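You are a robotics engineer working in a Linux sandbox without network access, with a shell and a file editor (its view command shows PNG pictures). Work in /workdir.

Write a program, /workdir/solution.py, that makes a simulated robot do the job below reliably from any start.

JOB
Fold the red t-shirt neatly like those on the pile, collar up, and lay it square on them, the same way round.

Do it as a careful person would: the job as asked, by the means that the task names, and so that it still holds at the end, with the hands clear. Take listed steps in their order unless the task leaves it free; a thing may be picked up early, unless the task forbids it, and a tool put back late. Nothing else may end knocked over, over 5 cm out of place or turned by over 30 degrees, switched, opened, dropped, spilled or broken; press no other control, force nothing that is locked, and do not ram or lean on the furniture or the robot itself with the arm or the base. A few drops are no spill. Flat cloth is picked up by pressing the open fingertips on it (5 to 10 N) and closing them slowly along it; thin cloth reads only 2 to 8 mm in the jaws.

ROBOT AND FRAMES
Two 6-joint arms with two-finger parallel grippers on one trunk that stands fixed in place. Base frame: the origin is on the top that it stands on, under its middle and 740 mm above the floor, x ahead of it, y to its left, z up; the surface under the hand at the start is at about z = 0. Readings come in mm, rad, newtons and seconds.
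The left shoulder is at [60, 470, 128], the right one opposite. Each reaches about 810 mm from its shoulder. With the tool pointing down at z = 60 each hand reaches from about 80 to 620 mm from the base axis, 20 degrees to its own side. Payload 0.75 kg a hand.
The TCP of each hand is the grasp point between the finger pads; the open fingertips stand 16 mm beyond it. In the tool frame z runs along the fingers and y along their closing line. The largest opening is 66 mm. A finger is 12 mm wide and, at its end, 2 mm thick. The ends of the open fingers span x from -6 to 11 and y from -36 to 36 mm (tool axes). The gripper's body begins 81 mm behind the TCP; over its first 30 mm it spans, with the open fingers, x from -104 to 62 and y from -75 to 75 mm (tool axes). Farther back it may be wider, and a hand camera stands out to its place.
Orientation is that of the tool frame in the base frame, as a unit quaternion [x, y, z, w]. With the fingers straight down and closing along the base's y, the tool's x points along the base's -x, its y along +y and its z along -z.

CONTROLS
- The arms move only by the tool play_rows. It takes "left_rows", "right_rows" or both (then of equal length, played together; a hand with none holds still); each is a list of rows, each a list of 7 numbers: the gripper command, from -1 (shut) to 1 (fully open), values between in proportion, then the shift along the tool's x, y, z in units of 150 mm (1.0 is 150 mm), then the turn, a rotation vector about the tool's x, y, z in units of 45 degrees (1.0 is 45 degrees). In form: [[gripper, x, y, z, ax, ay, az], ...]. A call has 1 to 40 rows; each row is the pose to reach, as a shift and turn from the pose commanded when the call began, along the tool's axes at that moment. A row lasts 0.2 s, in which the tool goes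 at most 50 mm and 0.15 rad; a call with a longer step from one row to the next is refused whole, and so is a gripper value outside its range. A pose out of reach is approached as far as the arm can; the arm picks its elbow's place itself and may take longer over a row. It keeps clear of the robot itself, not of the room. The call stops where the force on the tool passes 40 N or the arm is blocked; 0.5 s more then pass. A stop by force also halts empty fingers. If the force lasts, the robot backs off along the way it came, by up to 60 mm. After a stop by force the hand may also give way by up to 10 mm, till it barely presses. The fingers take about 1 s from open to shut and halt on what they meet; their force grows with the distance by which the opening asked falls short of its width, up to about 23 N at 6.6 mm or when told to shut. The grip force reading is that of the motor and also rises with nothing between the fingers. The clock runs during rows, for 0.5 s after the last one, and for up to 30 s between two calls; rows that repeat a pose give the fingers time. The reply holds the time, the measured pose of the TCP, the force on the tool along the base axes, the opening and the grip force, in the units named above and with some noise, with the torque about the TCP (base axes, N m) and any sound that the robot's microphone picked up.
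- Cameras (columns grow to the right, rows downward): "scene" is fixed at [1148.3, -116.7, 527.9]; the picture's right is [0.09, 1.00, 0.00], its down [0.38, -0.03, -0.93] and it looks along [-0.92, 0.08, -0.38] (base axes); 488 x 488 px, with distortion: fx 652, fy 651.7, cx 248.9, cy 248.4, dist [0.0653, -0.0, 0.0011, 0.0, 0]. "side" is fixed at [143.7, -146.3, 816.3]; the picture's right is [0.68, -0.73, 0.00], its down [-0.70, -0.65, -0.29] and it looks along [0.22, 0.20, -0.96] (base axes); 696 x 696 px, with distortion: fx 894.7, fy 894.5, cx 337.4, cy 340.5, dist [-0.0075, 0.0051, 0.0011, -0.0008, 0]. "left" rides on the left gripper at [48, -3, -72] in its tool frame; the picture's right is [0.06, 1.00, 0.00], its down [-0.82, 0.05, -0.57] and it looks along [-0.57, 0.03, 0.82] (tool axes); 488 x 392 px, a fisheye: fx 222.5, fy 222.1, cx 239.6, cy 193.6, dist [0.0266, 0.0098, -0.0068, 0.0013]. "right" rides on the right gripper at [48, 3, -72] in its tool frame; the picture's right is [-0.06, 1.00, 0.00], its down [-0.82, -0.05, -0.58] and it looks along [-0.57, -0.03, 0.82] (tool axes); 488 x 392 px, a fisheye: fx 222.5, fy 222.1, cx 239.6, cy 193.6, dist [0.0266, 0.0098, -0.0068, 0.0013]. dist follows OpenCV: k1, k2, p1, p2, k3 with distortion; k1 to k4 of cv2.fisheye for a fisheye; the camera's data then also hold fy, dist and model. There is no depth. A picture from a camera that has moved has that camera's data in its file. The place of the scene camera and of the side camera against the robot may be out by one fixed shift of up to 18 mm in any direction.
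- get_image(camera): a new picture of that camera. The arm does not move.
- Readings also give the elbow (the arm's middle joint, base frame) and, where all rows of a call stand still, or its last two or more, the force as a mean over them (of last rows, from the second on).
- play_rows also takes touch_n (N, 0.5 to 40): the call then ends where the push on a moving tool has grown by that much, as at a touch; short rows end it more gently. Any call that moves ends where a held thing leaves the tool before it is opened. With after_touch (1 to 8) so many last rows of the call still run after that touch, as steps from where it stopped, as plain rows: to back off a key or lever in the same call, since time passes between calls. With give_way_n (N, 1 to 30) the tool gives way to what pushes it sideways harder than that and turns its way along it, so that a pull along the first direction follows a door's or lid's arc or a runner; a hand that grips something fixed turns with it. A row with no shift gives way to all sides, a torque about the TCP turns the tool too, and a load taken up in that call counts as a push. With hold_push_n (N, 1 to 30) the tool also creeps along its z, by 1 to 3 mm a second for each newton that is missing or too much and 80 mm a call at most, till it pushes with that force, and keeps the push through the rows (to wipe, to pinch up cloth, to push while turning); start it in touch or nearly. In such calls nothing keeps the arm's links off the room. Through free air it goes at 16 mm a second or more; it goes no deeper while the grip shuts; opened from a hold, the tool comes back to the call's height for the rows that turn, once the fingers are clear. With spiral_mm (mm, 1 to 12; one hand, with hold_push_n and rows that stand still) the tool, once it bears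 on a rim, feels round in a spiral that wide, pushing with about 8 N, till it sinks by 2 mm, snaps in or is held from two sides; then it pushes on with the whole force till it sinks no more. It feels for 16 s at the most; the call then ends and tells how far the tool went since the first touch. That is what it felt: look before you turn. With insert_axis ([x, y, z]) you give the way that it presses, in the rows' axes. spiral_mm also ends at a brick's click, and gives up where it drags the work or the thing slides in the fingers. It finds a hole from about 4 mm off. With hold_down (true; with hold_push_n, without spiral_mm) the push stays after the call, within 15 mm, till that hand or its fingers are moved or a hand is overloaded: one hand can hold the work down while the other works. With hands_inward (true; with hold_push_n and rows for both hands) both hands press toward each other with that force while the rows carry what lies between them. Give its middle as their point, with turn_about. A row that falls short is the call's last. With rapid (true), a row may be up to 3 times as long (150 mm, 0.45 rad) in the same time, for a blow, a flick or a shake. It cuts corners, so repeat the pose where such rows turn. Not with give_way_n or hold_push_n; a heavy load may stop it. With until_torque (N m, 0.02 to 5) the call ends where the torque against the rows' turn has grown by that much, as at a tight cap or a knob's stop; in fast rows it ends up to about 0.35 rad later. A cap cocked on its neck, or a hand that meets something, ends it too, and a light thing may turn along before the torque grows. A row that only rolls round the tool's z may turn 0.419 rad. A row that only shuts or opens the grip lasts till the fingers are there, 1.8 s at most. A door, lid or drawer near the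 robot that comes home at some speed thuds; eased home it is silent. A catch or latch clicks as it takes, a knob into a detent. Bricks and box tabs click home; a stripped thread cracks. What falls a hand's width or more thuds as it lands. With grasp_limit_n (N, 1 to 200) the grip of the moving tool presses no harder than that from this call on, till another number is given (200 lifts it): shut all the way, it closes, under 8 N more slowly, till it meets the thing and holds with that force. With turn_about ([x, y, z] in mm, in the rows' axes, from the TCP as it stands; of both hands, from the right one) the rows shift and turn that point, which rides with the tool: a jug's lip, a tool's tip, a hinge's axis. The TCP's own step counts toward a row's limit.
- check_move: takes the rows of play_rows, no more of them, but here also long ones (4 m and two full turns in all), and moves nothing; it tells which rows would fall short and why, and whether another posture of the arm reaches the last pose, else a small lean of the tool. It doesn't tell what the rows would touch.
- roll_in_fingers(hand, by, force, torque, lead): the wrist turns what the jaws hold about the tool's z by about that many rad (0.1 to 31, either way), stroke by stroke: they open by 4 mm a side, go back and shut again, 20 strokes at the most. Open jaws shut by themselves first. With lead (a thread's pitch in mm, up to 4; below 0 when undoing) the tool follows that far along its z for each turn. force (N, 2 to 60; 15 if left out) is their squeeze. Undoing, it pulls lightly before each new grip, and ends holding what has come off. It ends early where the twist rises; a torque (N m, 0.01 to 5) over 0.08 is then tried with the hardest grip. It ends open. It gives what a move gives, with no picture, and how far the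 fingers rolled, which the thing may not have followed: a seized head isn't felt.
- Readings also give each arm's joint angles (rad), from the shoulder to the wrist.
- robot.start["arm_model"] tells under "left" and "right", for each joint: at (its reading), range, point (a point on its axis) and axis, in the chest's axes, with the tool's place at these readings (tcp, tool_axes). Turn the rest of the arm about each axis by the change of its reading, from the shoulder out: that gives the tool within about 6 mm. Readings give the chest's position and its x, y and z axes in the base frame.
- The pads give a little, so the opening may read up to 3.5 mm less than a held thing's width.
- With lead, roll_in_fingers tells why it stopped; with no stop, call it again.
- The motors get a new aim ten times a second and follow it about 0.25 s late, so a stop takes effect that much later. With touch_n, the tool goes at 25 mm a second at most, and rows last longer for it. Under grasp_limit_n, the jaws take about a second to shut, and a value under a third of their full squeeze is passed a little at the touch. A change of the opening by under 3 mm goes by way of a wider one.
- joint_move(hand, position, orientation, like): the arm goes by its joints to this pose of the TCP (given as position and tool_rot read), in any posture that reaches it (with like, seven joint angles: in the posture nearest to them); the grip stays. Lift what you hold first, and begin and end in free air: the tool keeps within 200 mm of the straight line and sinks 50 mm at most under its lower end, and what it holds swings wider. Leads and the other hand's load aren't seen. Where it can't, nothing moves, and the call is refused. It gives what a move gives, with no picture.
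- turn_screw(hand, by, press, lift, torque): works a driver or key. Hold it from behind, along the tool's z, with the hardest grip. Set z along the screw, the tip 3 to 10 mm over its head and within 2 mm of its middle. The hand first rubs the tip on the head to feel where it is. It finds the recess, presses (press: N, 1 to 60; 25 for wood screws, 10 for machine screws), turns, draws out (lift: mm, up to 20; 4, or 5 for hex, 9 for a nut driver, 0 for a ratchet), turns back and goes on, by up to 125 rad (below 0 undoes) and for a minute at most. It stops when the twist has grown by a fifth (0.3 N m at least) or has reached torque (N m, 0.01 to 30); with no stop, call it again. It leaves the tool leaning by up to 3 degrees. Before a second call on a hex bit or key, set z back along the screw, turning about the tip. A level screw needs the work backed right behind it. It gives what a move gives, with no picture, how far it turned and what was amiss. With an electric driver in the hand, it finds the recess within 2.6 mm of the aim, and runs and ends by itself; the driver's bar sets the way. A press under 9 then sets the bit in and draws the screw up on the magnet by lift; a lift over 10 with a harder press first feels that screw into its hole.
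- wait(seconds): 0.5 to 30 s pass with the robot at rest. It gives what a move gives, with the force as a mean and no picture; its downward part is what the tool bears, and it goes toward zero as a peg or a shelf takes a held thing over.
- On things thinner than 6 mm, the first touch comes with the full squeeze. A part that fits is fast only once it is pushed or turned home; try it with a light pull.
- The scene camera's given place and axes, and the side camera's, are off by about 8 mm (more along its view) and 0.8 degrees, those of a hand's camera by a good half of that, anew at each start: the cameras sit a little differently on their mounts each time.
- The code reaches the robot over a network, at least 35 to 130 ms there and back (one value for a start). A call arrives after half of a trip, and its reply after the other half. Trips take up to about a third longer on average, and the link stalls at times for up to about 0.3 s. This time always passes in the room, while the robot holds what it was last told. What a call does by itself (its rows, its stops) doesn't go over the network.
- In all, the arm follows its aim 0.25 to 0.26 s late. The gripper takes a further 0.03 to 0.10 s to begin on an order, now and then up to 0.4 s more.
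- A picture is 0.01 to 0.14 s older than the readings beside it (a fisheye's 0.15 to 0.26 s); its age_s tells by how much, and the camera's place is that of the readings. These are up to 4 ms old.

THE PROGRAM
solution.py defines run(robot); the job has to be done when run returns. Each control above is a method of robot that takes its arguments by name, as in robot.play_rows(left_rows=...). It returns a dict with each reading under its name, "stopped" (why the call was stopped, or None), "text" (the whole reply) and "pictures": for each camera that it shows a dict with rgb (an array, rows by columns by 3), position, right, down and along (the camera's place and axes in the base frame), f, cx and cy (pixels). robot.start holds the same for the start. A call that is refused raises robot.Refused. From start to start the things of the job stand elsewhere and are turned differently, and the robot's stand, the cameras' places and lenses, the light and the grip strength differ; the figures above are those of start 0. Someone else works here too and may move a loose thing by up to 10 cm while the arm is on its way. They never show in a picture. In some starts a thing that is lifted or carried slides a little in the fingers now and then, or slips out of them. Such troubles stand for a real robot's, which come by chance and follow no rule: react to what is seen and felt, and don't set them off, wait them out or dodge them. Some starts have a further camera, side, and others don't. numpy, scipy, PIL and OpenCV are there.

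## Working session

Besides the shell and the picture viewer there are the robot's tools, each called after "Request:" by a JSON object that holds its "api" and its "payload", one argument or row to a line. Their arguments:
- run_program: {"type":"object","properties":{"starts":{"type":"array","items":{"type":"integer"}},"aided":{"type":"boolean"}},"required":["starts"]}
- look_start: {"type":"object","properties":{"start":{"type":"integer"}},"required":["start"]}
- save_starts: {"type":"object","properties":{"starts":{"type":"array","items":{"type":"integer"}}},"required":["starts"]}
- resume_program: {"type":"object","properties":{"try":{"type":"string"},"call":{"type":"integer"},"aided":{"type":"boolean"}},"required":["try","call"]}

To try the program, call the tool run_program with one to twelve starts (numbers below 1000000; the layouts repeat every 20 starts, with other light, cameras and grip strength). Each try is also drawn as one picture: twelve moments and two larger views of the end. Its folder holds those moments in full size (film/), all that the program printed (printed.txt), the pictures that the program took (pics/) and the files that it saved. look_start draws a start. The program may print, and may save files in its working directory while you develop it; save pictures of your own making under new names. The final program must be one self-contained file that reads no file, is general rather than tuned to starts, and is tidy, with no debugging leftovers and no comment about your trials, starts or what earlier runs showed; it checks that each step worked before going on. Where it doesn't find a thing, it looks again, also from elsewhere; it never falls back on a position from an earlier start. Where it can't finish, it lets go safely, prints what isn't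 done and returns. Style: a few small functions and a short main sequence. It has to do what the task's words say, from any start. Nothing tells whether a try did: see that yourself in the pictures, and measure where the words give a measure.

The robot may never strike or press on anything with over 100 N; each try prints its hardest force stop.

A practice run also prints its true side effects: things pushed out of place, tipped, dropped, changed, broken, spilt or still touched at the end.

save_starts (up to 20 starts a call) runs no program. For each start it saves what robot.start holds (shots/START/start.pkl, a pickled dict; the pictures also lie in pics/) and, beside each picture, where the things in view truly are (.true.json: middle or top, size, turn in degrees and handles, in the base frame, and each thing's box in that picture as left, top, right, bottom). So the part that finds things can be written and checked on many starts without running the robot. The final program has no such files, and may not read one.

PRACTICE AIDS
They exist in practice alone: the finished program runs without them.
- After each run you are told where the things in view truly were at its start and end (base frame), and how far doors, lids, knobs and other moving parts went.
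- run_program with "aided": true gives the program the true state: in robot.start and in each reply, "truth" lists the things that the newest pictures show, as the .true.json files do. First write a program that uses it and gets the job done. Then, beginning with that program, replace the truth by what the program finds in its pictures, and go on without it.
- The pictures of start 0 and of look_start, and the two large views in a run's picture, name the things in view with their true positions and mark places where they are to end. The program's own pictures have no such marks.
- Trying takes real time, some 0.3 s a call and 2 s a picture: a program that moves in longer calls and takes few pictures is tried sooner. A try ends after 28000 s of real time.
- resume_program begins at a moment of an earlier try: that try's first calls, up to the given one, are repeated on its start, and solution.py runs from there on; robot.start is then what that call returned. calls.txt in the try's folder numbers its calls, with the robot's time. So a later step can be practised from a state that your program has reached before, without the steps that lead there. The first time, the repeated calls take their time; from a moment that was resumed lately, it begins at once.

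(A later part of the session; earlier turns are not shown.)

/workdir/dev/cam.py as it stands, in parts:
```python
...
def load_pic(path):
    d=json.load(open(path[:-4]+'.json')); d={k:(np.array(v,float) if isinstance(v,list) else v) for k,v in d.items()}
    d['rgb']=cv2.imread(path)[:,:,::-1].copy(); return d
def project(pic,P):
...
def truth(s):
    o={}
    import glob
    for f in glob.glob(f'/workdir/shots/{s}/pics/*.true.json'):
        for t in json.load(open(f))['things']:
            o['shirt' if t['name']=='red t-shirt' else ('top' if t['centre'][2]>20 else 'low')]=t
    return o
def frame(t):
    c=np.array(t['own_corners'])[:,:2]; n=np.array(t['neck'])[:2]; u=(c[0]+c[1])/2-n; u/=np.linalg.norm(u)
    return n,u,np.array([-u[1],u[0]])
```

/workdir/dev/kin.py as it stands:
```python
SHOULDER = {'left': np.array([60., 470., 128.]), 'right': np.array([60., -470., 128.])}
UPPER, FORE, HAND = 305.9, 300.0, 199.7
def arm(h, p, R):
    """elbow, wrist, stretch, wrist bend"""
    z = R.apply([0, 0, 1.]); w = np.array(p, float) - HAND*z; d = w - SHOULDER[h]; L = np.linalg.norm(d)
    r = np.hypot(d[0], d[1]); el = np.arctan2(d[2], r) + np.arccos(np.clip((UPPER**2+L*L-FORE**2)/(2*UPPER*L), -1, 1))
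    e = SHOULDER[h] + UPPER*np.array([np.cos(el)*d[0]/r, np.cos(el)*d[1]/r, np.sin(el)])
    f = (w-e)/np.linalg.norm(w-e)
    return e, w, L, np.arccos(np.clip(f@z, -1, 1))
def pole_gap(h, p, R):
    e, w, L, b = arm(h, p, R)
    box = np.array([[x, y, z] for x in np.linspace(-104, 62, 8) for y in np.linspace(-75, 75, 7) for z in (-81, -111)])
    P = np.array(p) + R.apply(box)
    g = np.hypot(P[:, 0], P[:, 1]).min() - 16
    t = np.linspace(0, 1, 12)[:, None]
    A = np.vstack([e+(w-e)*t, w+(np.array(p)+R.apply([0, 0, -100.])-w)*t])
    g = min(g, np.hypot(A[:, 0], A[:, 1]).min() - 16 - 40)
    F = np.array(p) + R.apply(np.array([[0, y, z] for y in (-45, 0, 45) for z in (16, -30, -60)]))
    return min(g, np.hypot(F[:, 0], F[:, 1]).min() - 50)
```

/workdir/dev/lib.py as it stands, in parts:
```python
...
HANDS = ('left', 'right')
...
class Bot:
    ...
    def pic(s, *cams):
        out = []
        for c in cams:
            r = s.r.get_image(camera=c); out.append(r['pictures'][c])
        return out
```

Request:
{"api": "run_program", "payload": {
  "starts": [12,3,7,18],
  "aided": true
}}

```text
start 12: the program ran to its end; ended at 30 s after 37 calls; force stops 0; side effects: none; picture: runs/003_start12/film.png
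truly, at the start (base frame, mm): red t-shirt middle [282.0, 0.0, 2.0], its own corners (two of the hem, then the upper outer ends) [[542.0, -117.0, 2.0], [476.0, 209.0, 2.0], [119.0, 224.0, 3.0], [220.0, -270.0, 3.0]], the middle of its top edge [83.0, -41.0, 2.0], 100% lying open; folded red t-shirt middle [394.0, 402.0, 31.0], turned 94.0 degrees; folded red t-shirt middle [392.0, 408.0, 10.0], turned 91.0 degrees
truly, at the end (base frame, mm): red t-shirt middle [282.0, 0.0, 2.0], its own corners (two of the hem, then the upper outer ends) [[542.0, -117.0, 2.0], [476.0, 209.0, 2.0], [119.0, 224.0, 3.0], [220.0, -270.0, 3.0]], the middle of its top edge [83.0, -41.0, 2.0], 100% lying open; folded red t-shirt middle [394.0, 402.0, 31.0], turned 94.0 degrees; folded red t-shirt middle [392.0, 408.0, 10.0], turned 91.0 degrees
eft_force: [4.5, -4.7, 2.1]
left_wrist_torque: [0.06, 0.17, 0.04]
left_grip_width: 66.0
left_finger_force: 0.1
left_joint angles: [0.745, -0.091, 0.0, 1.728, 0.0, 1.529, 0.745]
left_elbow: [84.7, 449.4, 431.9]
right_position: [300.7, -249.1, 213.3]
right_tool_rot: [0.0, 1.0, -0.008, -0.009]
right_force: [4.6, 3.9, 2.8]
right_wrist_torque: [-0.12, 0.09, -0.02]
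right_grip_width: 66.2
right_finger_force: 0.2
right_joint angles: [0.742, -0.089, 0.0, 1.724, 0.0, 1.532, 0.742]
right_elbow: [80.7, -446.0, 430.7]
chest position: [0.0, 0.1, 127.8]
chest axes: [[1.0, 0.0, 0.0], [0.0, 1.0, 0.0], [0.0, 0.0, 1.0]]
move       t=8.0 real=7 | l p=[301.9 121.6 241.9] e=[ 1.9  1.6 -8.1] F=[-5.5, 5.9, -3.9] w=66.0 g=0.0 | r p=[ 300.6 -121.8  242.4] e=[ 0.6 -1.8 -7.6] F=[-4.2, -5.1, -2.7] w=66.2 g=0.0 
[]
move       t=9.8 real=11 | l p=[203.2 148.2 242.8] e=[ 3.2 -1.8 -7.2] F=[2.9, -5.4, 2.7] w=66.0 g=0.1 | r p=[ 202.3 -149.3  242.7] e=[ 2.3  0.7 -7.3] F=[3.8, 5.8, 2.0] w=66.2 g=0.0 
[]
move       t=12.0 real=14 | l p=[150.1 122.1  97. ] e=[ 0.1  2.1 -3. ] F=[1.0, -0.6, 2.4] w=66.0 g=0.1 | r p=[ 151.1 -121.1   99.2] e=[ 1.1 -1.1 -0.8] F=[0.0, 1.0, 2.8] w=66.2 g=0.0 
[]
move       t=14.4 real=17 | l p=[347.6 123.2  93. ] e=[-2.4  3.2 -7. ] F=[-6.3, 5.7, -1.6] w=66.0 g=0.1 | r p=[ 347.  -124.1   95.4] e=[-3.  -4.1 -4.6] F=[-5.3, -5.4, -0.9] w=66.2 g=0.1 
[]
move       t=16.4 real=20 | l p=[457.1 131.1  92. ] e=[-2.9  1.1 -8. ] F=[-8.2, 6.6, -1.6] w=66.0 g=0.1 | r p=[ 454.4 -132.3   92.5] e=[-5.6 -2.3 -7.5] F=[-6.2, -4.7, -0.2] w=66.2 g=0.1 
[]
move       t=18.8 real=22 | l p=[402.3 248.1 189.6] e=[  2.3  -1.9 -10.4] F=[7.2, -4.8, 1.4] w=66.0 g=0.1 | r p=[ 401.1 -248.   189.3] e=[  1.1   2.  -10.7] F=[5.7, 4.9, 1.1] w=66.2 g=0.1 
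[]
move       t=21.4 real=26 | l p=[304.2 187.7 347.8] e=[  4.2  -2.3 -12.2] F=[1.7, -1.4, -1.3] w=66.0 g=0.1 | r p=[ 303.8 -189.3  348.1] e=[  3.8   0.7 -11.9] F=[0.2, 0.1, -3.5] w=66.2 g=0.1 
[]
move       t=23.9 real=31 | l p=[398.1 190.4 186.4] e=[-1.9  0.4 -3.6] F=[-1.7, 1.2, 1.3] w=66.0 g=0.1 | r p=[ 397.8 -191.2  187.7] e=[-2.2 -1.2 -2.3] F=[-0.9, -1.7, 0.8] w=66.2 g=0.1 
[]
move       t=26.5 real=35 | l p=[219.4 194.7  53.1] e=[-0.6  4.7 -6.9] F=[3.8, -6.5, -0.8] w=66.0 g=0.1 | r p=[ 220.3 -191.7   54.4] e=[ 0.3 -1.7 -5.6] F=[2.7, 6.5, -0.7] w=66.2 g=0.1 
[]
move       t=30.1 real=40 | l p=[299.1 120.6 242. ] e=[-0.9  0.6 -8. ] F=[-5.7, 6.0, -4.9] w=66.0 g=0.0 | r p=[ 299.5 -121.3  244.5] e=[-0.5 -1.3 -5.5] F=[-4.6, -4.6, -4.1] w=66.2 g=0.1 
[]

start 3: the program ran to its end; ended at 28 s after 37 calls; force stops 0; side effects: none; picture: runs/003_start3/film.png
truly, at the start (base frame, mm): red t-shirt middle [269.0, 44.0, 2.0], its own corners (two of the hem, then the upper outer ends) [[480.0, -148.0, 2.0], [518.0, 182.0, 2.0], [184.0, 308.0, 3.0], [126.0, -194.0, 3.0]], the middle of its top edge [67.0, 67.0, 2.0], 100% lying open; folded red t-shirt middle [334.0, 392.0, 31.0], turned 80.0 degrees; folded red t-shirt middle [337.0, 405.0, 10.0], turned 78.0 degrees
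truly, at the end (base frame, mm): red t-shirt middle [269.0, 44.0, 2.0], its own corners (two of the hem, then the upper outer ends) [[480.0, -148.0, 2.0], [518.0, 182.0, 2.0], [184.0, 308.0, 3.0], [126.0, -194.0, 3.0]], the middle of its top edge [67.0, 67.0, 2.0], 100% lying open; folded red t-shirt middle [334.0, 392.0, 31.0], turned 80.0 degrees; folded red t-shirt middle [337.0, 405.0, 10.0], turned 78.0 degrees
orce: [4.4, -3.7, 0.8]
left_wrist_torque: [0.06, 0.12, 0.02]
left_grip_width: 66.2
left_finger_force: 0.1
left_joint angles: [0.744, -0.091, 0.0, 1.728, 0.002, 1.529, 0.744]
left_elbow: [84.4, 448.3, 433.2]
right_position: [300.5, -248.4, 212.6]
right_tool_rot: [-0.002, 1.0, -0.008, -0.01]
right_force: [4.8, 4.3, 3.1]
right_wrist_torque: [-0.14, 0.14, 0.0]
right_grip_width: 66.2
right_finger_force: 0.1
right_joint angles: [0.744, -0.089, 0.0, 1.726, 0.002, 1.531, 0.74]
right_elbow: [82.2, -450.3, 433.0]
chest position: [0.1, 0.0, 127.8]
chest axes: [[1.0, 0.0, 0.0], [0.0, 1.0, 0.0], [0.0, 0.0, 1.0]]
move       t=7.7 real=7 | l p=[299.4 121.6 242.5] e=[-0.6  1.6 -7.5] F=[-5.2, 4.6, -3.9] w=66.2 g=0.0 | r p=[ 299.8 -121.2  243.6] e=[-0.2 -1.2 -6.4] F=[-5.6, -5.6, -4.0] w=66.2 g=0.1 
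[]
move       t=9.3 real=10 | l p=[201.6 147.6 242.9] e=[ 1.6 -2.4 -7.1] F=[2.2, -4.7, 1.4] w=66.2 g=0.1 | r p=[ 201.3 -149.8  241.5] e=[ 1.3  0.2 -8.5] F=[3.6, 6.3, 2.3] w=66.2 g=0.1 
[]
move       t=11.4 real=13 | l p=[150.3 121.2  97.8] e=[ 0.3  1.2 -2.2] F=[1.1, -0.7, 1.9] w=66.2 g=0.0 | r p=[ 149.8 -121.4   98.8] e=[-0.2 -1.4 -1.2] F=[0.3, 0.5, 3.1] w=66.2 g=0.1 
[]
move       t=13.7 real=16 | l p=[348.7 124.7  93. ] e=[-1.3  4.7 -7. ] F=[-4.8, 6.4, -0.7] w=66.2 g=0.2 | r p=[ 347.7 -122.7   93.3] e=[-2.3 -2.7 -6.7] F=[-4.7, -6.4, -0.9] w=66.2 g=0.0 
[]
move       t=15.5 real=19 | l p=[457.1 132.   92.1] e=[-2.9  2.  -7.9] F=[-7.9, 6.7, -0.8] w=66.2 g=0.0 | r p=[ 457.6 -132.5   92.7] e=[-2.4 -2.5 -7.3] F=[-8.1, -6.5, -1.5] w=66.2 g=0.1 
[]
move       t=17.7 real=22 | l p=[400.6 247.9 188.7] e=[  0.6  -2.1 -11.3] F=[6.8, -5.2, 0.9] w=66.2 g=0.0 | r p=[ 402.6 -247.8  188.6] e=[  2.6   2.2 -11.4] F=[6.9, 4.6, 0.2] w=66.2 g=0.0 
[]
move       t=20.2 real=27 | l p=[304.6 187.4 346.9] e=[  4.6  -2.6 -13.1] F=[0.7, -1.5, -4.3] w=66.2 g=0.0 | r p=[ 305.5 -188.5  346.6] e=[  5.5   1.5 -13.4] F=[1.3, 0.8, -3.0] w=66.2 g=0.1 
[]
move       t=22.4 real=31 | l p=[396.3 191.7 183.5] e=[-3.7  1.7 -6.5] F=[-5.9, 4.4, -1.7] w=66.2 g=0.1 | r p=[ 396.  -190.5  183.1] e=[-4.  -0.5 -6.9] F=[-5.2, -4.0, -1.2] w=66.2 g=0.0 
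[]
move       t=24.8 real=36 | l p=[218.3 192.3  52.7] e=[-1.7  2.3 -7.3] F=[3.1, -5.9, -1.6] w=66.2 g=0.1 | r p=[ 219.6 -192.6   53. ] e=[-0.4 -2.6 -7. ] F=[2.7, 6.2, -0.9] w=66.2 g=0.1 
[]
move       t=28.3 real=41 | l p=[299.5 122.  242.7] e=[-0.5  2.  -7.3] F=[-4.8, 4.7, -5.1] w=66.2 g=0.0 | r p=[ 298.5 -121.5  242.8] e=[-1.5 -1.5 -7.2] F=[-4.8, -5.0, -3.6] w=66.2 g=0.0 
[]

start 7: the program ran to its end; ended at 30 s after 37 calls; force stops 0; side effects: none; picture: runs/003_start7/film.png
truly, at the start (base frame, mm): red t-shirt middle [304.0, 62.0, 2.0], its own corners (two of the hem, then the upper outer ends) [[542.0, -95.0, 2.0], [528.0, 238.0, 2.0], [178.0, 309.0, 3.0], [200.0, -195.0, 3.0]], the middle of its top edge [101.0, 53.0, 2.0], 100% lying open; folded red t-shirt middle [346.0, 432.0, 31.0], turned 83.0 degrees; folded red t-shirt middle [349.0, 447.0, 10.0], turned 80.0 degrees
truly, at the end (base frame, mm): red t-shirt middle [304.0, 62.0, 2.0], its own corners (two of the hem, then the upper outer ends) [[542.0, -95.0, 2.0], [528.0, 238.0, 2.0], [178.0, 309.0, 3.0], [200.0, -195.0, 3.0]], the middle of its top edge [101.0, 53.0, 2.0], 100% lying open; folded red t-shirt middle [346.0, 432.0, 31.0], turned 83.0 degrees; folded red t-shirt middle [349.0, 447.0, 10.0], turned 80.0 degrees
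_force: [3.7, -4.4, 1.1]
left_wrist_torque: [0.01, 0.12, 0.01]
left_grip_width: 66.0
left_finger_force: 0.1
left_joint angles: [0.74, -0.089, 0.0, 1.726, 0.002, 1.532, 0.74]
left_elbow: [84.0, 450.6, 430.6]
right_position: [300.2, -248.1, 213.2]
right_tool_rot: [-0.002, 1.0, -0.007, -0.008]
right_force: [4.1, 4.5, 1.9]
right_wrist_torque: [-0.07, 0.08, 0.0]
right_grip_width: 66.0
right_finger_force: 0.1
right_joint angles: [0.745, -0.093, 0.0, 1.726, 0.0, 1.527, 0.742]
right_elbow: [84.0, -450.5, 432.9]
chest position: [0.1, 0.1, 127.8]
chest axes: [[1.0, 0.0, 0.0], [0.0, 1.0, 0.0], [0.0, 0.0, 1.0]]
move       t=7.9 real=7 | l p=[299.3 121.4 244. ] e=[-0.7  1.4 -6. ] F=[-5.1, 5.3, -4.0] w=66.0 g=0.0 | r p=[ 299.5 -121.8  242.1] e=[-0.5 -1.8 -7.9] F=[-5.3, -5.7, -4.8] w=66.0 g=0.1 
[]
move       t=9.7 real=10 | l p=[201.3 149.2 243.4] e=[ 1.3 -0.8 -6.6] F=[2.4, -4.5, 2.7] w=66.0 g=0.0 | r p=[ 199.7 -149.1  242.6] e=[-0.3  0.9 -7.4] F=[3.8, 6.0, 2.9] w=66.0 g=0.1 
[]
move       t=11.8 real=14 | l p=[149.3 122.3  98.3] e=[-0.7  2.3 -1.7] F=[-0.8, -0.6, 2.4] w=66.0 g=0.1 | r p=[ 149.2 -122.1   99.7] e=[-0.8 -2.1 -0.3] F=[-0.2, 0.8, 2.5] w=66.0 g=0.1 
[]
move       t=14.2 real=17 | l p=[350.  123.   94.1] e=[ 0.   3.  -5.9] F=[-5.2, 5.1, 0.2] w=66.0 g=0.0 | r p=[ 348.5 -121.7   92.6] e=[-1.5 -1.7 -7.4] F=[-6.9, -5.9, -0.8] w=66.0 g=0.1 
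[]
move       t=16.1 real=20 | l p=[456.3 132.   92.1] e=[-3.7  2.  -7.9] F=[-6.8, 5.0, 0.2] w=66.0 g=0.2 | r p=[ 455.  -132.2   90.5] e=[-5.  -2.2 -9.5] F=[-7.0, -6.7, 0.2] w=66.0 g=0.1 
[]
move       t=18.4 real=22 | l p=[401.6 246.6 188.6] e=[  1.6  -3.4 -11.4] F=[6.9, -3.3, -0.1] w=66.0 g=0.0 | r p=[ 400.6 -248.9  187.6] e=[  0.6   1.1 -12.4] F=[7.4, 4.1, 1.5] w=66.0 g=0.0 
[]
move       t=21.0 real=27 | l p=[303.6 188.1 346.3] e=[  3.6  -1.9 -13.7] F=[1.0, -0.7, -2.5] w=66.0 g=0.0 | r p=[ 302.5 -187.1  348.7] e=[  2.5   2.9 -11.3] F=[0.2, -0.2, -4.0] w=66.0 g=0.1 
[]
move       t=23.3 real=30 | l p=[398.1 189.4 184.2] e=[-1.9 -0.6 -5.8] F=[-3.2, 2.4, 0.1] w=66.0 g=0.1 | r p=[ 395.9 -192.3  184.8] e=[-4.1 -2.3 -5.2] F=[-5.8, -3.5, -1.6] w=66.0 g=0.1 
[]
move       t=25.9 real=35 | l p=[219.9 192.6  53.9] e=[-0.1  2.6 -6.1] F=[3.9, -5.4, -1.3] w=66.0 g=0.0 | r p=[ 221.1 -191.9   52.3] e=[ 1.1 -1.9 -7.7] F=[3.2, 6.2, -0.5] w=66.0 g=0.0 
[]
move       t=29.4 real=40 | l p=[297.5 121.  243.6] e=[-2.5  1.  -6.4] F=[-7.0, 4.8, -3.9] w=66.0 g=0.1 | r p=[ 299.2 -121.1  243.7] e=[-0.8 -1.1 -6.3] F=[-5.2, -4.9, -4.6] w=66.0 g=0.0 
[]

start 18: the program ran to its end; ended at 30 s after 37 calls; force stops 0; side effects: none; picture: runs/003_start18/film.png
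truly, at the start (base frame, mm): red t-shirt middle [285.0, 16.0, 2.0], its own corners (two of the hem, then the upper outer ends) [[532.0, -126.0, 2.0], [499.0, 205.0, 2.0], [146.0, 256.0, 3.0], [196.0, -246.0, 3.0]], the middle of its top edge [83.0, -4.0, 2.0], 100% lying open; folded red t-shirt middle [312.0, 417.0, 31.0], turned 107.0 degrees; folded red t-shirt middle [310.0, 421.0, 10.0], turned 105.0 degrees
truly, at the end (base frame, mm): red t-shirt middle [285.0, 16.0, 2.0], its own corners (two of the hem, then the upper outer ends) [[532.0, -126.0, 2.0], [499.0, 205.0, 2.0], [146.0, 256.0, 3.0], [196.0, -246.0, 3.0]], the middle of its top edge [83.0, -4.0, 2.0], 100% lying open; folded red t-shirt middle [312.0, 417.0, 31.0], turned 107.0 degrees; folded red t-shirt middle [310.0, 421.0, 10.0], turned 105.0 degrees
rce: [3.9, -4.3, 1.6]
left_wrist_torque: [0.06, 0.02, 0.0]
left_grip_width: 65.9
left_finger_force: 0.1
left_joint angles: [0.738, -0.091, 0.0, 1.726, 0.0, 1.529, 0.738]
left_elbow: [83.2, 448.9, 434.1]
right_position: [301.0, -248.2, 213.2]
right_tool_rot: [0.001, 1.0, -0.009, -0.009]
right_force: [4.9, 4.0, 3.0]
right_wrist_torque: [-0.12, 0.11, -0.01]
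right_grip_width: 65.9
right_finger_force: 0.0
right_joint angles: [0.745, -0.087, 0.0, 1.723, -0.002, 1.532, 0.745]
right_elbow: [83.9, -447.8, 433.6]
chest position: [0.0, -0.0, 127.8]
chest axes: [[1.0, 0.0, 0.0], [0.0, 1.0, 0.0], [0.0, 0.0, 1.0]]
move       t=7.8 real=7 | l p=[300.9 121.5 244.3] e=[ 0.9  1.5 -5.7] F=[-4.7, 5.6, -4.4] w=65.9 g=0.1 | r p=[ 300.7 -122.6  243. ] e=[ 0.7 -2.6 -7. ] F=[-5.5, -5.4, -4.4] w=65.9 g=0.1 
[]
move       t=9.6 real=11 | l p=[202.5 149.3 240.1] e=[ 2.5 -0.7 -9.9] F=[2.3, -6.5, 3.0] w=65.9 g=0.0 | r p=[ 201.5 -147.6  242. ] e=[ 1.5  2.4 -8. ] F=[2.8, 6.5, 3.6] w=65.9 g=0.1 
[]
move       t=11.8 real=15 | l p=[150.2 122.3  97.2] e=[ 0.2  2.3 -2.8] F=[0.5, -0.3, 2.3] w=65.9 g=0.2 | r p=[ 151.4 -120.9   97.3] e=[ 1.4 -0.9 -2.7] F=[0.3, -0.3, 2.0] w=65.9 g=0.1 
[]
move       t=14.1 real=20 | l p=[348.8 124.8  92.7] e=[-1.2  4.8 -7.3] F=[-5.6, 5.7, -1.0] w=65.9 g=0.1 | r p=[ 348.7 -123.6   92.7] e=[-1.3 -3.6 -7.3] F=[-6.5, -5.6, -1.8] w=65.9 g=0.0 
[]
move       t=16.1 real=23 | l p=[456.7 133.5  92.5] e=[-3.3  3.5 -7.5] F=[-6.2, 5.6, -0.7] w=65.9 g=0.0 | r p=[ 458.3 -133.5   91. ] e=[-1.7 -3.5 -9. ] F=[-8.6, -7.1, -2.1] w=65.9 g=0.0 
[]
move       t=18.5 real=26 | l p=[401.6 247.1 188.3] e=[  1.6  -2.9 -11.7] F=[6.0, -4.3, 1.2] w=65.9 g=0.0 | r p=[ 401.4 -247.5  187.6] e=[  1.4   2.5 -12.4] F=[6.6, 4.8, 1.1] w=65.9 g=0.1 
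[]
move       t=21.1 real=31 | l p=[304.  190.1 348.4] e=[  4.    0.1 -11.6] F=[0.5, -0.3, -4.2] w=65.9 g=0.0 | r p=[ 304.4 -188.3  346.9] e=[  4.4   1.7 -13.1] F=[1.0, 0.6, -3.7] w=65.9 g=0.1 
[]
move       t=23.4 real=36 | l p=[398.3 190.8 185.6] e=[-1.7  0.8 -4.4] F=[-1.5, 0.1, 0.8] w=65.9 g=0.0 | r p=[ 398.  -190.1  185.8] e=[-2.  -0.1 -4.2] F=[-0.9, -1.2, 0.8] w=65.9 g=0.0 
[]
move       t=26.0 real=41 | l p=[218.  193.2  53.8] e=[-2.   3.2 -6.2] F=[3.3, -5.3, -0.5] w=65.9 g=0.1 | r p=[ 219.8 -192.4   52.7] e=[-0.2 -2.4 -7.3] F=[3.6, 6.1, -1.7] w=65.9 g=0.1 
[]
move       t=29.6 real=46 | l p=[298.7 121.7 243.2] e=[-1.3  1.7 -6.8] F=[-6.1, 5.1, -4.1] w=65.9 g=0.0 | r p=[ 299.1 -120.4  242.8] e=[-0.9 -0.4 -7.2] F=[-4.7, -3.9, -3.4] w=65.9 g=0.1 
[]
```

```bash
cd /workdir; ls runs runs/*start12
```

```text
runs:
002_start0
003_start12
003_start18
003_start3
003_start7

runs/003_start12:
calls.txt
film
film.png
log.pkl
pics
printed.txt
solution.py
```

```bash
cd /workdir; cat > dev/fit.py <<'E'
from cam import *
from scipy.spatial.transform import Rotation as Rot
from scipy.ndimage import map_coordinates
HALF=[(0,0),(-3,28),(-9,45),(-14,54),(-3,66),(10,100),(26,138),(55,195),(88,252),(98,258),(189,203),(173,166.5),(434.5,166.5),(434.5,0)]
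OUT=np.array(HALF+[(u,-v) for u,v in HALF[-2:0:-1]],float)
def samples(poly,step=8):
    P=[];N=[]
    for a,b in zip(poly,np.roll(poly,-1,0)):
        L=np.linalg.norm(b-a); n=max(1,int(L/step)); t=(b-a)/L
        for i in range(n): P.append(a+(b-a)*(i+.5)/n); N.append([-t[1],t[0]])
    P,N=np.array(P),np.array(N)
    if ((P-P.mean(0))*N).sum()<0: N=-N
    return P,N
def classes(rgb):
    f=cv2.GaussianBlur(rgb.astype(np.float32),(0,0),0.7); r,g,b=f[...,0],f[...,1],f[...,2]
    red=(r-(g+b)/2)/(r+g+b+30); return red,f.mean(2)
def moved(pic,x):
    p=dict(pic); R=Rot.from_rotvec(x[3:6]); p['position']=pic['position']+x[:3]
    for k in('right','down','along'): p[k]=R.apply(pic[k])
    return p
def fitcam(pic,P,N,prior=(8,0.06)):
    red,lum=classes(pic['rgb']); x=np.zeros(6); H,W=red.shape
    for rng in (35,25,15,10,6,4,4):
        p=moved(pic,x); a=project(p,P); n=project(p,P+N)-a
        t=project(p,P+np.cross(N,[0,0,1]))-a; t/=np.linalg.norm(t,axis=1)[:,None]+1e-9; m=np.c_[-t[:,1],t[:,0]]; m*=np.sign((m*n).sum(1))[:,None]
        s=np.arange(-rng-3,rng+3.1,.5); Q=a[:,None]+s[None,:,None]*m[:,None]
        R=map_coordinates(red,[Q[...,1],Q[...,0]],order=1,cval=0); L=map_coordinates(lum,[Q[...,1],Q[...,0]],order=1,cval=0)
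        th=0.08; cr=(R[:,:-1]>th)&(R[:,1:]<=th); cr[:,:6]=0; cr[:,-6:]=0
        cr&=(np.roll(L,-6,1)[:,:-1]>100)&(np.roll(R,5,1)[:,:-1]>0.12)
        c=np.where(cr,np.abs(s[:-1])[None],1e9); j=c.argmin(1); ok=c.min(1)<1e8; i=np.arange(len(j))
        d=s[j]+.5*(R[i,j]-th)/(R[i,j]-R[i,j+1]+1e-9)
        if ok.sum()<20: return x,0,99,None
        J=np.stack([((project(moved(pic,x+e*h),P)-a)*m).sum(1)/h for e,h in zip(np.eye(6),[.1]*3+[1e-4]*3)],1)[ok]; d=d[ok]
        Pm=np.diag([1/prior[0]**2]*3+[1/prior[1]**2]*3); dx=np.zeros(6)
        for it in range(5):
            w=1/(1+((d-J@dx)/(rng/4 if it else rng))**2)/9
            dx=np.linalg.solve(J.T@(J*w[:,None])+Pm,J.T@(w*d)-Pm@x)
        x+=dx
    return x,ok.sum(),np.median(np.abs(d-J@dx)),(ok,(d-J@dx)/np.abs((n*m).sum(1))[ok])
def world(t):
    n,u,v=frame(t); P,N=samples(OUT); B=np.array([[*u,0],[*v,0]])
    return P@B+[*n,3],N@B
E
python3 - <<'E'
import sys; sys.path.insert(0,'/workdir/dev')
from fit import *
np.set_printoptions(suppress=True,linewidth=200,precision=1)
acc=np.zeros(len(samples(OUT)[0])); cnt=acc.copy()
for s in (12,3,7,18):
    tr,am,log=pickle.load(open(f'/workdir/runs/003_start{s}/log.pkl','rb'))
    P,N=world([t for t in tr if t['name']=='red t-shirt'][0])
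    if s==12:
      for d in log:
        print(d['tag'],[((np.array(d['r'][h+'_position'])-d['cmd'][h][0]),np.degrees((Rot.from_quat(d['r'][h+'_tool_rot'])*Rot.from_quat(d['cmd'][h][1]).inv()).as_rotvec())) for h in('left','right')])
    print(s)
    for d in log:
        if 'pics' not in d: continue
        o='%-16s'%d['tag']
        for h in('left','right'):
            x,n,e,r=fitcam(d['pics'][h],P,N)
            if n>60 and e<1: acc[r[0]]+=np.clip(r[1],-5,5); cnt[r[0]]+=1
            o+=' | %6.1f %6.1f %6.1f  %5.1f %5.1f %5.1f n=%3d e=%.2f'%(*x[:3],*np.degrees(x[3:]),n,e)
        print(o)
print((acc/np.maximum(cnt,1))[::3])
for c in('side','scene'):
  X=[]
  for s in range(20):
    x,n,e,r=fitcam(load_pic(f'/workdir/shots/{s}/pics/000_{c}.png'),*world(truth(s)['shirt']),prior=(20,0.02)); X.append([*x[:3],*np.degrees(x[3:]),n,e])
  print(c,np.mean(X,0),np.std(X,0))
E
```

```text
still [(array([ 0. ,  0. , -0.1]), array([0., 0., 0.])), (array([-0.2,  0.2, -0.5]), array([ 0., -0., -0.]))]
up [(array([-0.9,  1.2,  0. ]), array([-0. , -0.1, -0. ])), (array([-0.8, -0.6, -2.1]), array([-0.1,  0. ,  0.1]))]
dn [(array([ 0.5, -0.5,  2.5]), array([-0.1, -0.2, -0. ])), (array([ 0.1,  0.5, -0.1]), array([ 0.1, -0.1,  0.1]))]
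jm [(array([ 0.1, -1.7, -7.2]), array([0.9, 1. , 0. ])), (array([ 0.7,  0.9, -6.7]), array([-0.9,  1. ,  0. ]))]
[300, 120, 250] [(array([ 1.9,  1.6, -8.1]), array([1.1, 0.4, 0. ])), (array([ 0.6, -1.8, -7.6]), array([-0.7,  0.5, -0.1]))]
[200, 150, 250] [(array([ 3.2, -1.8, -7.2]), array([ 0.9,  0.9, -0.1])), (array([ 2.3,  0.7, -7.3]), array([-1.1,  0.6, -0.1]))]
[150, 120, 100] [(array([ 0.1,  2.1, -3. ]), array([0.3, 0.2, 0.1])), (array([ 1.1, -1.1, -0.8]), array([-0.3,  0.3, -0.2]))]
[350, 120, 100] [(array([-2.4,  3.2, -7. ]), array([0.8, 0.3, 0.3])), (array([-3. , -4.1, -4.6]), array([-1. ,  0.3, -0.1]))]
[460, 130, 100] [(array([-2.9,  1.1, -8. ]), array([0.8, 1. , 0.1])), (array([-5.6, -2.3, -7.5]), array([-0.8,  1. , -0.2]))]
[400, 250, 200] [(array([  2.3,  -1.9, -10.4]), array([ 0.7,  1.1, -0. ])), (array([  1.1,   2. , -10.7]), array([-1. ,  1.3,  0. ]))]
[300, 190, 360] [(array([  4.2,  -2.3, -12.2]), array([1.4, 1.5, 0.1])), (array([  3.8,   0.7, -11.9]), array([-1.2,  1.3, -0.5]))]
[400, 190, 190] [(array([-1.9,  0.4, -3.6]), array([0.3, 0.8, 0. ])), (array([-2.2, -1.2, -2.3]), array([-0.2,  0.5,  0.2]))]
[220, 190, 60] [(array([-0.6,  4.7, -6.9]), array([ 1.1,  0.8, -0.2])), (array([ 0.3, -1.7, -5.6]), array([-1.1,  0.7, -0.2]))]
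[300, 120, 250] [(array([-0.9,  0.6, -8. ]), array([ 0.8,  0.5, -0.2])), (array([-0.5, -1.3, -5.5]), array([-1.2,  0.5,  0.2]))]
12
jm               |    2.1    4.1   -2.8    1.7  -2.8   0.4 n= 69 e=0.17 |    1.5  -11.3    3.6    4.7   1.5  -1.1 n= 97 e=0.26
[300, 120, 250]  |   -3.0    0.2   -6.6    2.7  -2.8   1.5 n=138 e=0.27 |    1.9   -9.7    5.0    3.9   1.7  -1.3 n=165 e=0.46
[200, 150, 250]  |   -1.2   -0.2   -3.2    0.9  -3.3   1.0 n=158 e=0.29 |   -2.6   -8.0    5.9    3.3   2.5  -1.0 n=169 e=0.42
[150, 120, 100]  |   -4.0    1.0   -3.2   -0.7  -3.2  -0.5 n=118 e=0.50 |   -2.3   -5.9    7.3    2.4   2.9  -2.5 n=130 e=0.36
[350, 120, 100]  |   -4.1   -2.1    2.6    2.1  -1.8   0.3 n= 60 e=0.32 |    0.2  -13.1    3.5    4.6   1.8  -2.1 n= 93 e=0.30
[460, 130, 100]  |   -1.3   -0.6    0.1    2.0  -1.5   0.3 n= 37 e=0.39 |    2.2  -10.0    0.5    3.6   1.0  -1.7 n= 48 e=0.37
[400, 250, 200]  |    1.7    3.1   -2.3    2.3  -3.0   0.3 n= 91 e=0.09 |    4.5   -8.2    0.4    4.4   0.8  -1.0 n=120 e=0.15
[300, 190, 360]  |   -0.1    1.4   -0.9    1.9  -3.1   2.4 n=188 e=0.24 |    2.0   -4.5    1.7    4.6   1.1   0.1 n=166 e=0.31
[400, 190, 190]  |   -0.3   -1.6    3.4    2.5  -4.0   0.6 n=172 e=0.16 |    3.8   -3.7   -2.4    4.8   1.2  -0.9 n=161 e=0.30
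[220, 190, 60]   |    5.7   -3.1    0.5    0.8  -3.0  -1.9 n=117 e=0.16 |    4.1    2.1    0.1    3.5   2.2  -2.7 n= 97 e=0.22
[300, 120, 250]  |   -2.7   -0.1   -6.8    2.6  -2.6   1.4 n=138 e=0.25 |    2.1   -9.7    5.0    3.9   1.7  -1.3 n=168 e=0.44
3
jm               |    4.6    9.2    5.2    0.8   1.9   1.7 n= 84 e=0.20 |    0.2   -1.9   -0.9   -1.7  -1.5   3.1 n= 46 e=0.12
[300, 120, 250]  |    4.9   11.4    5.8    1.6   1.6   0.4 n=147 e=0.28 |    0.9   -2.6    1.6   -1.5  -1.9   3.6 n=144 e=0.20
[200, 150, 250]  |    6.6   10.6    4.0    2.1   1.4   1.4 n=152 e=0.42 |    3.1   -3.4    2.2   -1.8  -2.0   3.5 n=152 e=0.24
[150, 120, 100]  |    8.9    9.9    0.1    3.1   0.1   1.8 n= 87 e=0.26 |    2.8   -2.0    2.7   -1.2  -1.5   4.2 n=108 e=0.36
[350, 120, 100]  |    1.4   10.8    3.2    1.5   0.3   0.9 n= 67 e=0.24 |    1.1   -0.8    1.2   -1.9  -1.0   4.2 n= 48 e=0.07
[460, 130, 100]  |    2.8    9.0    4.3    1.2   0.5   1.6 n= 46 e=0.18 |    1.3   -0.4    0.6   -2.4  -0.6   3.8 n= 28 e=0.16
[400, 250, 200]  |    1.4    5.3    4.3    0.2   1.6   1.7 n= 82 e=0.23 |    1.6   -2.1    1.2   -1.6  -0.4   3.6 n= 96 e=0.22
[300, 190, 360]  |    0.6    8.3    6.2    1.0   2.1   0.7 n=156 e=0.20 |    0.6   -7.2    2.8   -1.4  -1.7   2.8 n=177 e=0.23
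[400, 190, 190]  |    3.5    4.4    7.8    0.8   2.3   1.6 n=162 e=0.16 |   -0.2   -2.7    5.9   -1.5  -0.8   3.6 n=154 e=0.23
[220, 190, 60]   |    6.9    4.3    8.3    1.9   1.7   2.0 n=125 e=0.18 |    4.4   -1.8    5.2   -1.1  -0.7   4.9 n=102 e=0.24
[300, 120, 250]  |    4.9   11.4    5.8    1.6   1.6   0.4 n=146 e=0.26 |    1.0   -2.6    2.1   -1.5  -1.9   3.6 n=146 e=0.22
7
jm               |    3.8    3.5   -4.7    3.7  -1.4   0.1 n= 86 e=0.17 |    2.7   -1.4    0.5    0.6   0.4  -2.0 n= 46 e=0.21
[300, 120, 250]  |   -1.9    1.3  -12.2    4.0  -2.0  -0.0 n=148 e=0.32 |    6.2   -5.0    1.1    0.2   1.2  -1.0 n=169 e=0.27
[200, 150, 250]  |    2.2    0.6   -9.9    3.3  -2.8   0.2 n=174 e=0.41 |    8.0   -3.6    2.9   -0.0   1.3  -1.5 n=168 e=0.35
[150, 120, 100]  |    2.4    4.0   -8.4    2.4  -3.0  -1.0 n=118 e=0.44 |    9.0   -2.3    3.1    0.2   1.2  -2.2 n=108 e=0.33
[350, 120, 100]  |   -5.1    0.6   -4.7    4.1  -1.8  -0.5 n= 73 e=0.19 |    5.3   -0.8   -3.6   -0.2   0.2  -1.8 n= 65 e=0.16
[460, 130, 100]  |   -1.6   -0.4   -3.9    4.1  -1.1   0.0 n= 43 e=0.26 |    0.8   -0.3    0.6   -0.2  -0.3  -2.1 n= 26 e=0.16
[400, 250, 200]  |    3.5    2.8   -4.9    3.8  -1.5  -0.3 n= 88 e=0.18 |    4.4    0.8   -0.9    1.3   1.6  -1.7 n=139 e=0.17
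[300, 190, 360]  |    1.3    0.3   -5.4    3.7  -2.1   1.2 n=169 e=0.22 |    0.2   -3.9    0.9    1.1   2.2  -0.7 n=178 e=0.28
[400, 190, 190]  |    1.4   -0.6   -1.3    4.0  -2.5  -0.1 n=162 e=0.21 |   -3.1    0.1   -1.0    1.2   1.6  -1.7 n=145 e=0.20
[220, 190, 60]   |    8.2    1.1   -3.5    3.1  -2.6  -1.9 n=105 e=0.32 |    0.6    2.9    2.0    0.4   1.9  -2.0 n=117 e=0.22
[300, 120, 250]  |   -2.0    1.3  -12.3    4.0  -2.0  -0.0 n=148 e=0.31 |    5.8   -5.4    0.8    0.3   1.2  -1.0 n=166 e=0.27
18
jm               |    6.5   -0.9   -7.0    2.1  -0.5  -2.4 n= 70 e=0.15 |    1.6   -0.1   -2.4    0.1  -0.3  -2.1 n= 67 e=0.18
[300, 120, 250]  |    1.0   -3.1  -13.3    1.4  -1.8  -2.1 n=149 e=0.24 |   -1.5   -0.7   -4.7   -0.3  -0.1  -2.1 n=152 e=0.25
[200, 150, 250]  |    7.1   -3.0  -11.4    1.6  -1.8  -2.1 n=158 e=0.28 |    1.0    0.8   -4.8   -0.1  -0.1  -2.1 n=164 e=0.32
[150, 120, 100]  |    9.8   -1.5   -8.4    0.9  -0.9  -2.5 n=108 e=0.36 |    3.6   -3.2   -1.3    0.2   0.2  -2.0 n=118 e=0.47
[350, 120, 100]  |    1.5   -4.7   -6.2    1.8  -0.1  -2.4 n= 66 e=0.16 |   -0.2   -0.8   -6.6   -0.6  -0.7  -2.2 n= 72 e=0.21
[460, 130, 100]  |    3.1   -5.3   -6.9    2.4  -0.8  -2.2 n= 36 e=0.24 |   -0.2    0.1   -0.1   -0.3  -0.0  -2.0 n= 43 e=0.11
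[400, 250, 200]  |    2.0   -3.4   -6.3    2.1  -0.6  -2.5 n= 84 e=0.14 |    2.1    0.4   -3.7    0.3   0.2  -1.9 n= 81 e=0.15
[300, 190, 360]  |   -0.2   -3.2   -8.8    1.4  -1.6  -1.5 n=181 e=0.24 |    1.7   -0.7   -4.2    0.5   0.9  -1.7 n=173 e=0.28
[400, 190, 190]  |   -3.9   -3.9   -6.7    1.9  -1.4  -2.3 n=168 e=0.17 |   -2.0   -1.0   -3.8    0.5  -0.1  -1.9 n=156 e=0.25
[220, 190, 60]   |    2.8   -3.0   -8.0    1.4  -0.9  -3.7 n=119 e=0.36 |    0.8   -1.3   -3.3    0.0   0.1  -1.7 n=106 e=0.47
[300, 120, 250]  |    1.1   -3.1  -13.1    1.4  -1.8  -2.0 n=150 e=0.24 |   -1.3   -0.5   -4.8   -0.4  -0.1  -2.1 n=154 e=0.24
[-1.1 -1.  -0.3 -0.4 -0.6 -0.1  0.9  1.2  0.2  0.1  0.1  1.8  2.4  1.5  0.9 -0.7 -2.7 -1.  -1.1 -1.2 -1.1 -1.  -0.9 -0.7 -0.6 -0.6 -0.7 -1.5  0.2  0.1  0.2  0.3  0.3  0.4  0.5  0.4  0.4  0.5  0.6
  0.5 -0.  -0.7 -0.3 -0.5 -0.6 -0.6 -0.6 -0.9 -1.  -1.2 -1.1 -0.7 -2.6  0.8  0.8  1.3  1.9  0.6  0.2  0.4  0.6  1.3 -0.2 -0.1 -0.5 -0.  -0.5 -1.2]
side [  1.1  -0.7 -10.8   0.   -0.   -0.1 160.2   0.6] [ 4.3  5.4  4.5  0.3  0.4  0.3 29.1  0.2]
scene [  3.3  -1.3  -5.9   0.1  -0.2  -0.1 137.3   0.3] [ 9.9  5.9  5.3  0.4  0.4  0.4 41.8  0.1]
```

```bash
cd /workdir; cat > dev/cal.py <<'E'
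import sys; sys.path.insert(0,'/workdir/dev')
from fit import *
from scipy.optimize import least_squares
np.set_printoptions(suppress=True,linewidth=200,precision=1)
def fk(m,q):
    R=Rot.identity(); t=np.zeros(3); ax=[];pt=[]
    for j in (0,1,3,4,5,6):
        a=R.apply(m['axis'][j]); a/=np.linalg.norm(a); p=R.apply(m['point'][j])+t; ax.append(a); pt.append(p+[0,0,128])
        S=Rot.from_rotvec(a*(q[j]-m['at'][j])); R=S*R; t=S.apply(t-p)+p
    return R.apply(m['tcp'])+t+[0,0,128],np.array(ax),np.array(pt)
data=[]
for s in (12,3,7,18):
    tr,am,log=pickle.load(open(f'/workdir/runs/003_start{s}/log.pkl','rb'))
    P,N=world([t for t in tr if t['name']=='red t-shirt'][0])
    for h in('left','right'):
        A=[];y=[]
        for d in log:
            if 'pics' not in d: continue
            pic=d['pics'][h]; x,n,e,r=fitcam(pic,P,N,prior=(20,.1))
            if n<80: continue
            tcp,ax,pt=fk(am[h],d['r'][h+'_joint angles']); Rt=Rot.from_quat(d['r'][h+'_tool_rot']).as_matrix()
            Jj=np.vstack([np.cross(ax,pic['position']-pt).T,ax.T])
            Jc=np.block([[Rt,np.zeros((3,3))],[np.zeros((3,3)),Rt]])
            com=tcp-100*Rt[:,2]
            tau=np.cross(com-pt,[0,0,-1.]); tau=(tau*ax).sum(1)/300
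            A.append(np.hstack([Jj,Jc,Jj*tau])); y.append(x)
        A=np.array(A); y=np.array(y); data.append((A,y))
        W=np.array([1/2.]*3+[1/.005]*3)
        for use in (12,18):
            pr=np.array([.03]*6+[2.5]*3+[.005]*3+[.02]*6)[:use]
            a=np.vstack([(A[...,:use]*W[None,:,None]).reshape(-1,use),np.diag(1/pr)]); b=np.r_[(y*W).ravel(),np.zeros(use)]
            z=np.linalg.lstsq(a,b,rcond=None)[0]; r=y-A[...,:use]@z
            print(s,h,len(y),'joints',np.degrees(z[:6]),'cam',z[6:9],np.degrees(z[9:12]),np.degrees(z[12:]),'res',r[:,:3].std(0),np.degrees(r[:,3:]).std(0))
E
python3 dev/cal.py
```

```text
12 left 8 joints [ 0.3 -0.3 -0.5 -2.8 -0.3  0.5] cam [6.1 5.5 5.7] [ 0.5 -0.7 -0.1] [] res [ 7.7 18.   2.3] [3.4 1.5 1.1]
12 left 8 joints [ 0.3  0.7 -1.  -2.6 -0.4  0.5] cam [6.2 5.5 5.4] [ 0.5 -0.6 -0.1] [ 0.  -0.8  0.6  5.1  0.1  0. ] res [ 7.9 18.1  2.3] [3.3 1.5 1. ]
12 right 10 joints [-1.7 -1.4  1.3  4.3 -1.6 -1. ] cam [-0.4 -7.7  1. ] [-0.1 -0.2  0.1] [] res [2.  2.6 2. ] [0.3 0.1 0.1]
12 right 10 joints [-1.7 -2.1  0.7  4.3 -1.6 -1. ] cam [-0.4 -7.6  1. ] [-0.1 -0.2  0.1] [-0.   0.6  0.6  0.3  0.1  0. ] res [2.1 2.5 1.5] [0.3 0.1 0.1]
3 left 9 joints [-1.4 -0.1 -0.5  0.7  3.2  0.1] cam [-4.6  3.6 -1.3] [ 0.  -0.2 -0. ] [] res [1.9 2.2 1.4] [0.3 0.2 0.1]
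3 left 9 joints [-1.4  0.  -0.1  0.7  3.3  0.1] cam [-4.6  3.7 -1.2] [ 0.  -0.2 -0. ] [-0.  -0.1 -0.5  0.4 -0.1  0. ] res [1.9 2.1 1.5] [0.2 0.2 0.1]
3 right 8 joints [ 0.2  0.1 -0.6 -1.8  1.3 -3.2] cam [-0.2  2.5 -1.5] [ 0.1 -0.3 -0.1] [] res [1.3 1.3 1.4] [0.3 0.2 0.1]
3 right 8 joints [ 0.1  0.1 -0.6 -1.8  1.3 -3.2] cam [-0.2  2.5 -1.5] [ 0.1 -0.2 -0.1] [-0.   0.   0.1  0.6  0.  -0. ] res [1.4 1.3 1.4] [0.3 0.2 0.1]
7 left 9 joints [ 1.1  0.3 -0.4 -4.1  0.9  1.2] cam [-0.2  3.   6. ] [-0.1  0.1 -0.1] [] res [2.2 0.9 1.4] [0.4 0.3 0.2]
7 left 9 joints [ 1.1  1.1 -0.  -4.   0.9  1.2] cam [-0.3  3.1  5.9] [-0.1  0.1 -0.1] [-0.  -0.6 -0.4  0.8  0.   0. ] res [2.3 0.9 1.3] [0.4 0.3 0.2]
7 right 8 joints [-1.2 -0.1  0.2  1.6  0.9  0.3] cam [-5.5  0.2 -0.8] [-0.1 -0.3  0. ] [] res [2.  2.  1.4] [0.4 0.2 0.2]
7 right 8 joints [-1.2 -0.7 -0.4  1.6  0.8  0.2] cam [-5.4  0.3 -0.8] [-0.1 -0.3 -0. ] [ 0.   0.4  0.6  0.4  0.2 -0. ] res [2.  1.9 1.2] [0.3 0.3 0.2]
18 left 7 joints [ 0.4  0.2  0.2 -2.  -0.  -1.7] cam [-3.9 -3.4  7. ] [-0.1  0.1  0.1] [] res [2.6 1.1 1.3] [0.2 0.3 0.2]
18 left 7 joints [ 0.4  1.  -0.  -2.  -0.1 -1.7] cam [-4.  -3.4  6.7] [-0.1  0.1  0.1] [-0.  -0.7  0.3  0.6 -0.2  0. ] res [2.6 1.2 1.2] [0.2 0.3 0.3]
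18 right 8 joints [-0.2 -0.3  0.7  0.1 -0.4  1.6] cam [-0.5 -2.2  3.2] [-0.2 -0.3  0.1] [] res [2.4 1.1 1.2] [0.2 0.4 0.1]
18 right 8 joints [-0.2  0.4  0.4  0.1 -0.5  1.6] cam [-0.5 -2.1  2.9] [-0.2 -0.3  0.1] [-0.  -0.6  0.3  0.6 -0.1 -0. ] res [2.3 1.1 1.3] [0.1 0.3 0.1]
```

```bash
cd /workdir; cat > dev/sag.py <<'E'
exec(open('/workdir/dev/lib.py').read()); exec(open('/workdir/dev/kin.py').read())
np.set_printoptions(suppress=True,linewidth=200,precision=2)
def jac(h,p,R):
    e,w,L,b=arm(h,p,R); S=SHOULDER[h]; z=R.apply([0,0,1.]); f=(w-e)/FORE
    n=np.cross([0,0,1.],w-S); n/=np.linalg.norm(n); k=np.cross(f,z); k/=np.linalg.norm(k)
    ax=np.array([[0,0,1.],n,n,f,k,z]); pt=np.array([S,S,e,w,w,w])
    return np.vstack([np.cross(ax,p-pt).T,ax.T]),e,w,ax,pt
D=[];F=[]
for s in (12,3,7,18):
    tr,am,log=pickle.load(open(f'/workdir/runs/003_start{s}/log.pkl','rb'))
    for d in log[3:]:
        for h in HANDS:
            p,R=d['cmd'][h][0],Rot.from_quat(d['cmd'][h][1]); J,e,w,ax,pt=jac(h,p,R)
            x=np.r_[np.array(d['r'][h+'_position'])-p,(Rot.from_quat(d['r'][h+'_tool_rot'])*R.inv()).as_rotvec()]
            D.append(np.degrees(np.linalg.solve(J,x))); com=(w+p)/2
            F.append([np.hypot(*(w-SHOULDER[h])[:2]),(np.cross(com-pt,[0,0,-1.])*ax).sum(1)[1],(np.cross(com-pt,[0,0,-1.])*ax).sum(1)[2],(np.cross(com-pt,[0,0,-1.])*ax).sum(1)[4]])
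D=np.array(D);F=np.array(F)
print(D.mean(0),D.std(0))
for j,k in((1,1),(2,2),(4,3)):
    c=(D[:,j]@F[:,k])/(F[:,k]@F[:,k]); print(j,np.radians(c),(D[:,j]-c*F[:,k]).std())
print(am['left']['point'],am['left']['tcp'])
E
python3 dev/sag.py
```

```text
[ 0.01  0.69  0.53 -0.02 -0.03  0.  ] [0.2  0.54 0.46 0.25 0.23 0.27]
1 2.7805419435891664e-05 0.6031363609259851
2 3.15772493770033e-05 0.458198917093256
4 -2.088347196018741e-05 0.22924000167323977
[[60.0, 470.0, -48.0], [60.0, 470.0, 0.0], [60.0, 470.0, 0.0], [138.8, 401.4, 287.5], [289.5, 270.1, 281.0], [364.9, 204.5, 277.8], [363.6, 205.6, 173.1]] [362.5, 206.6, 78.1]
```

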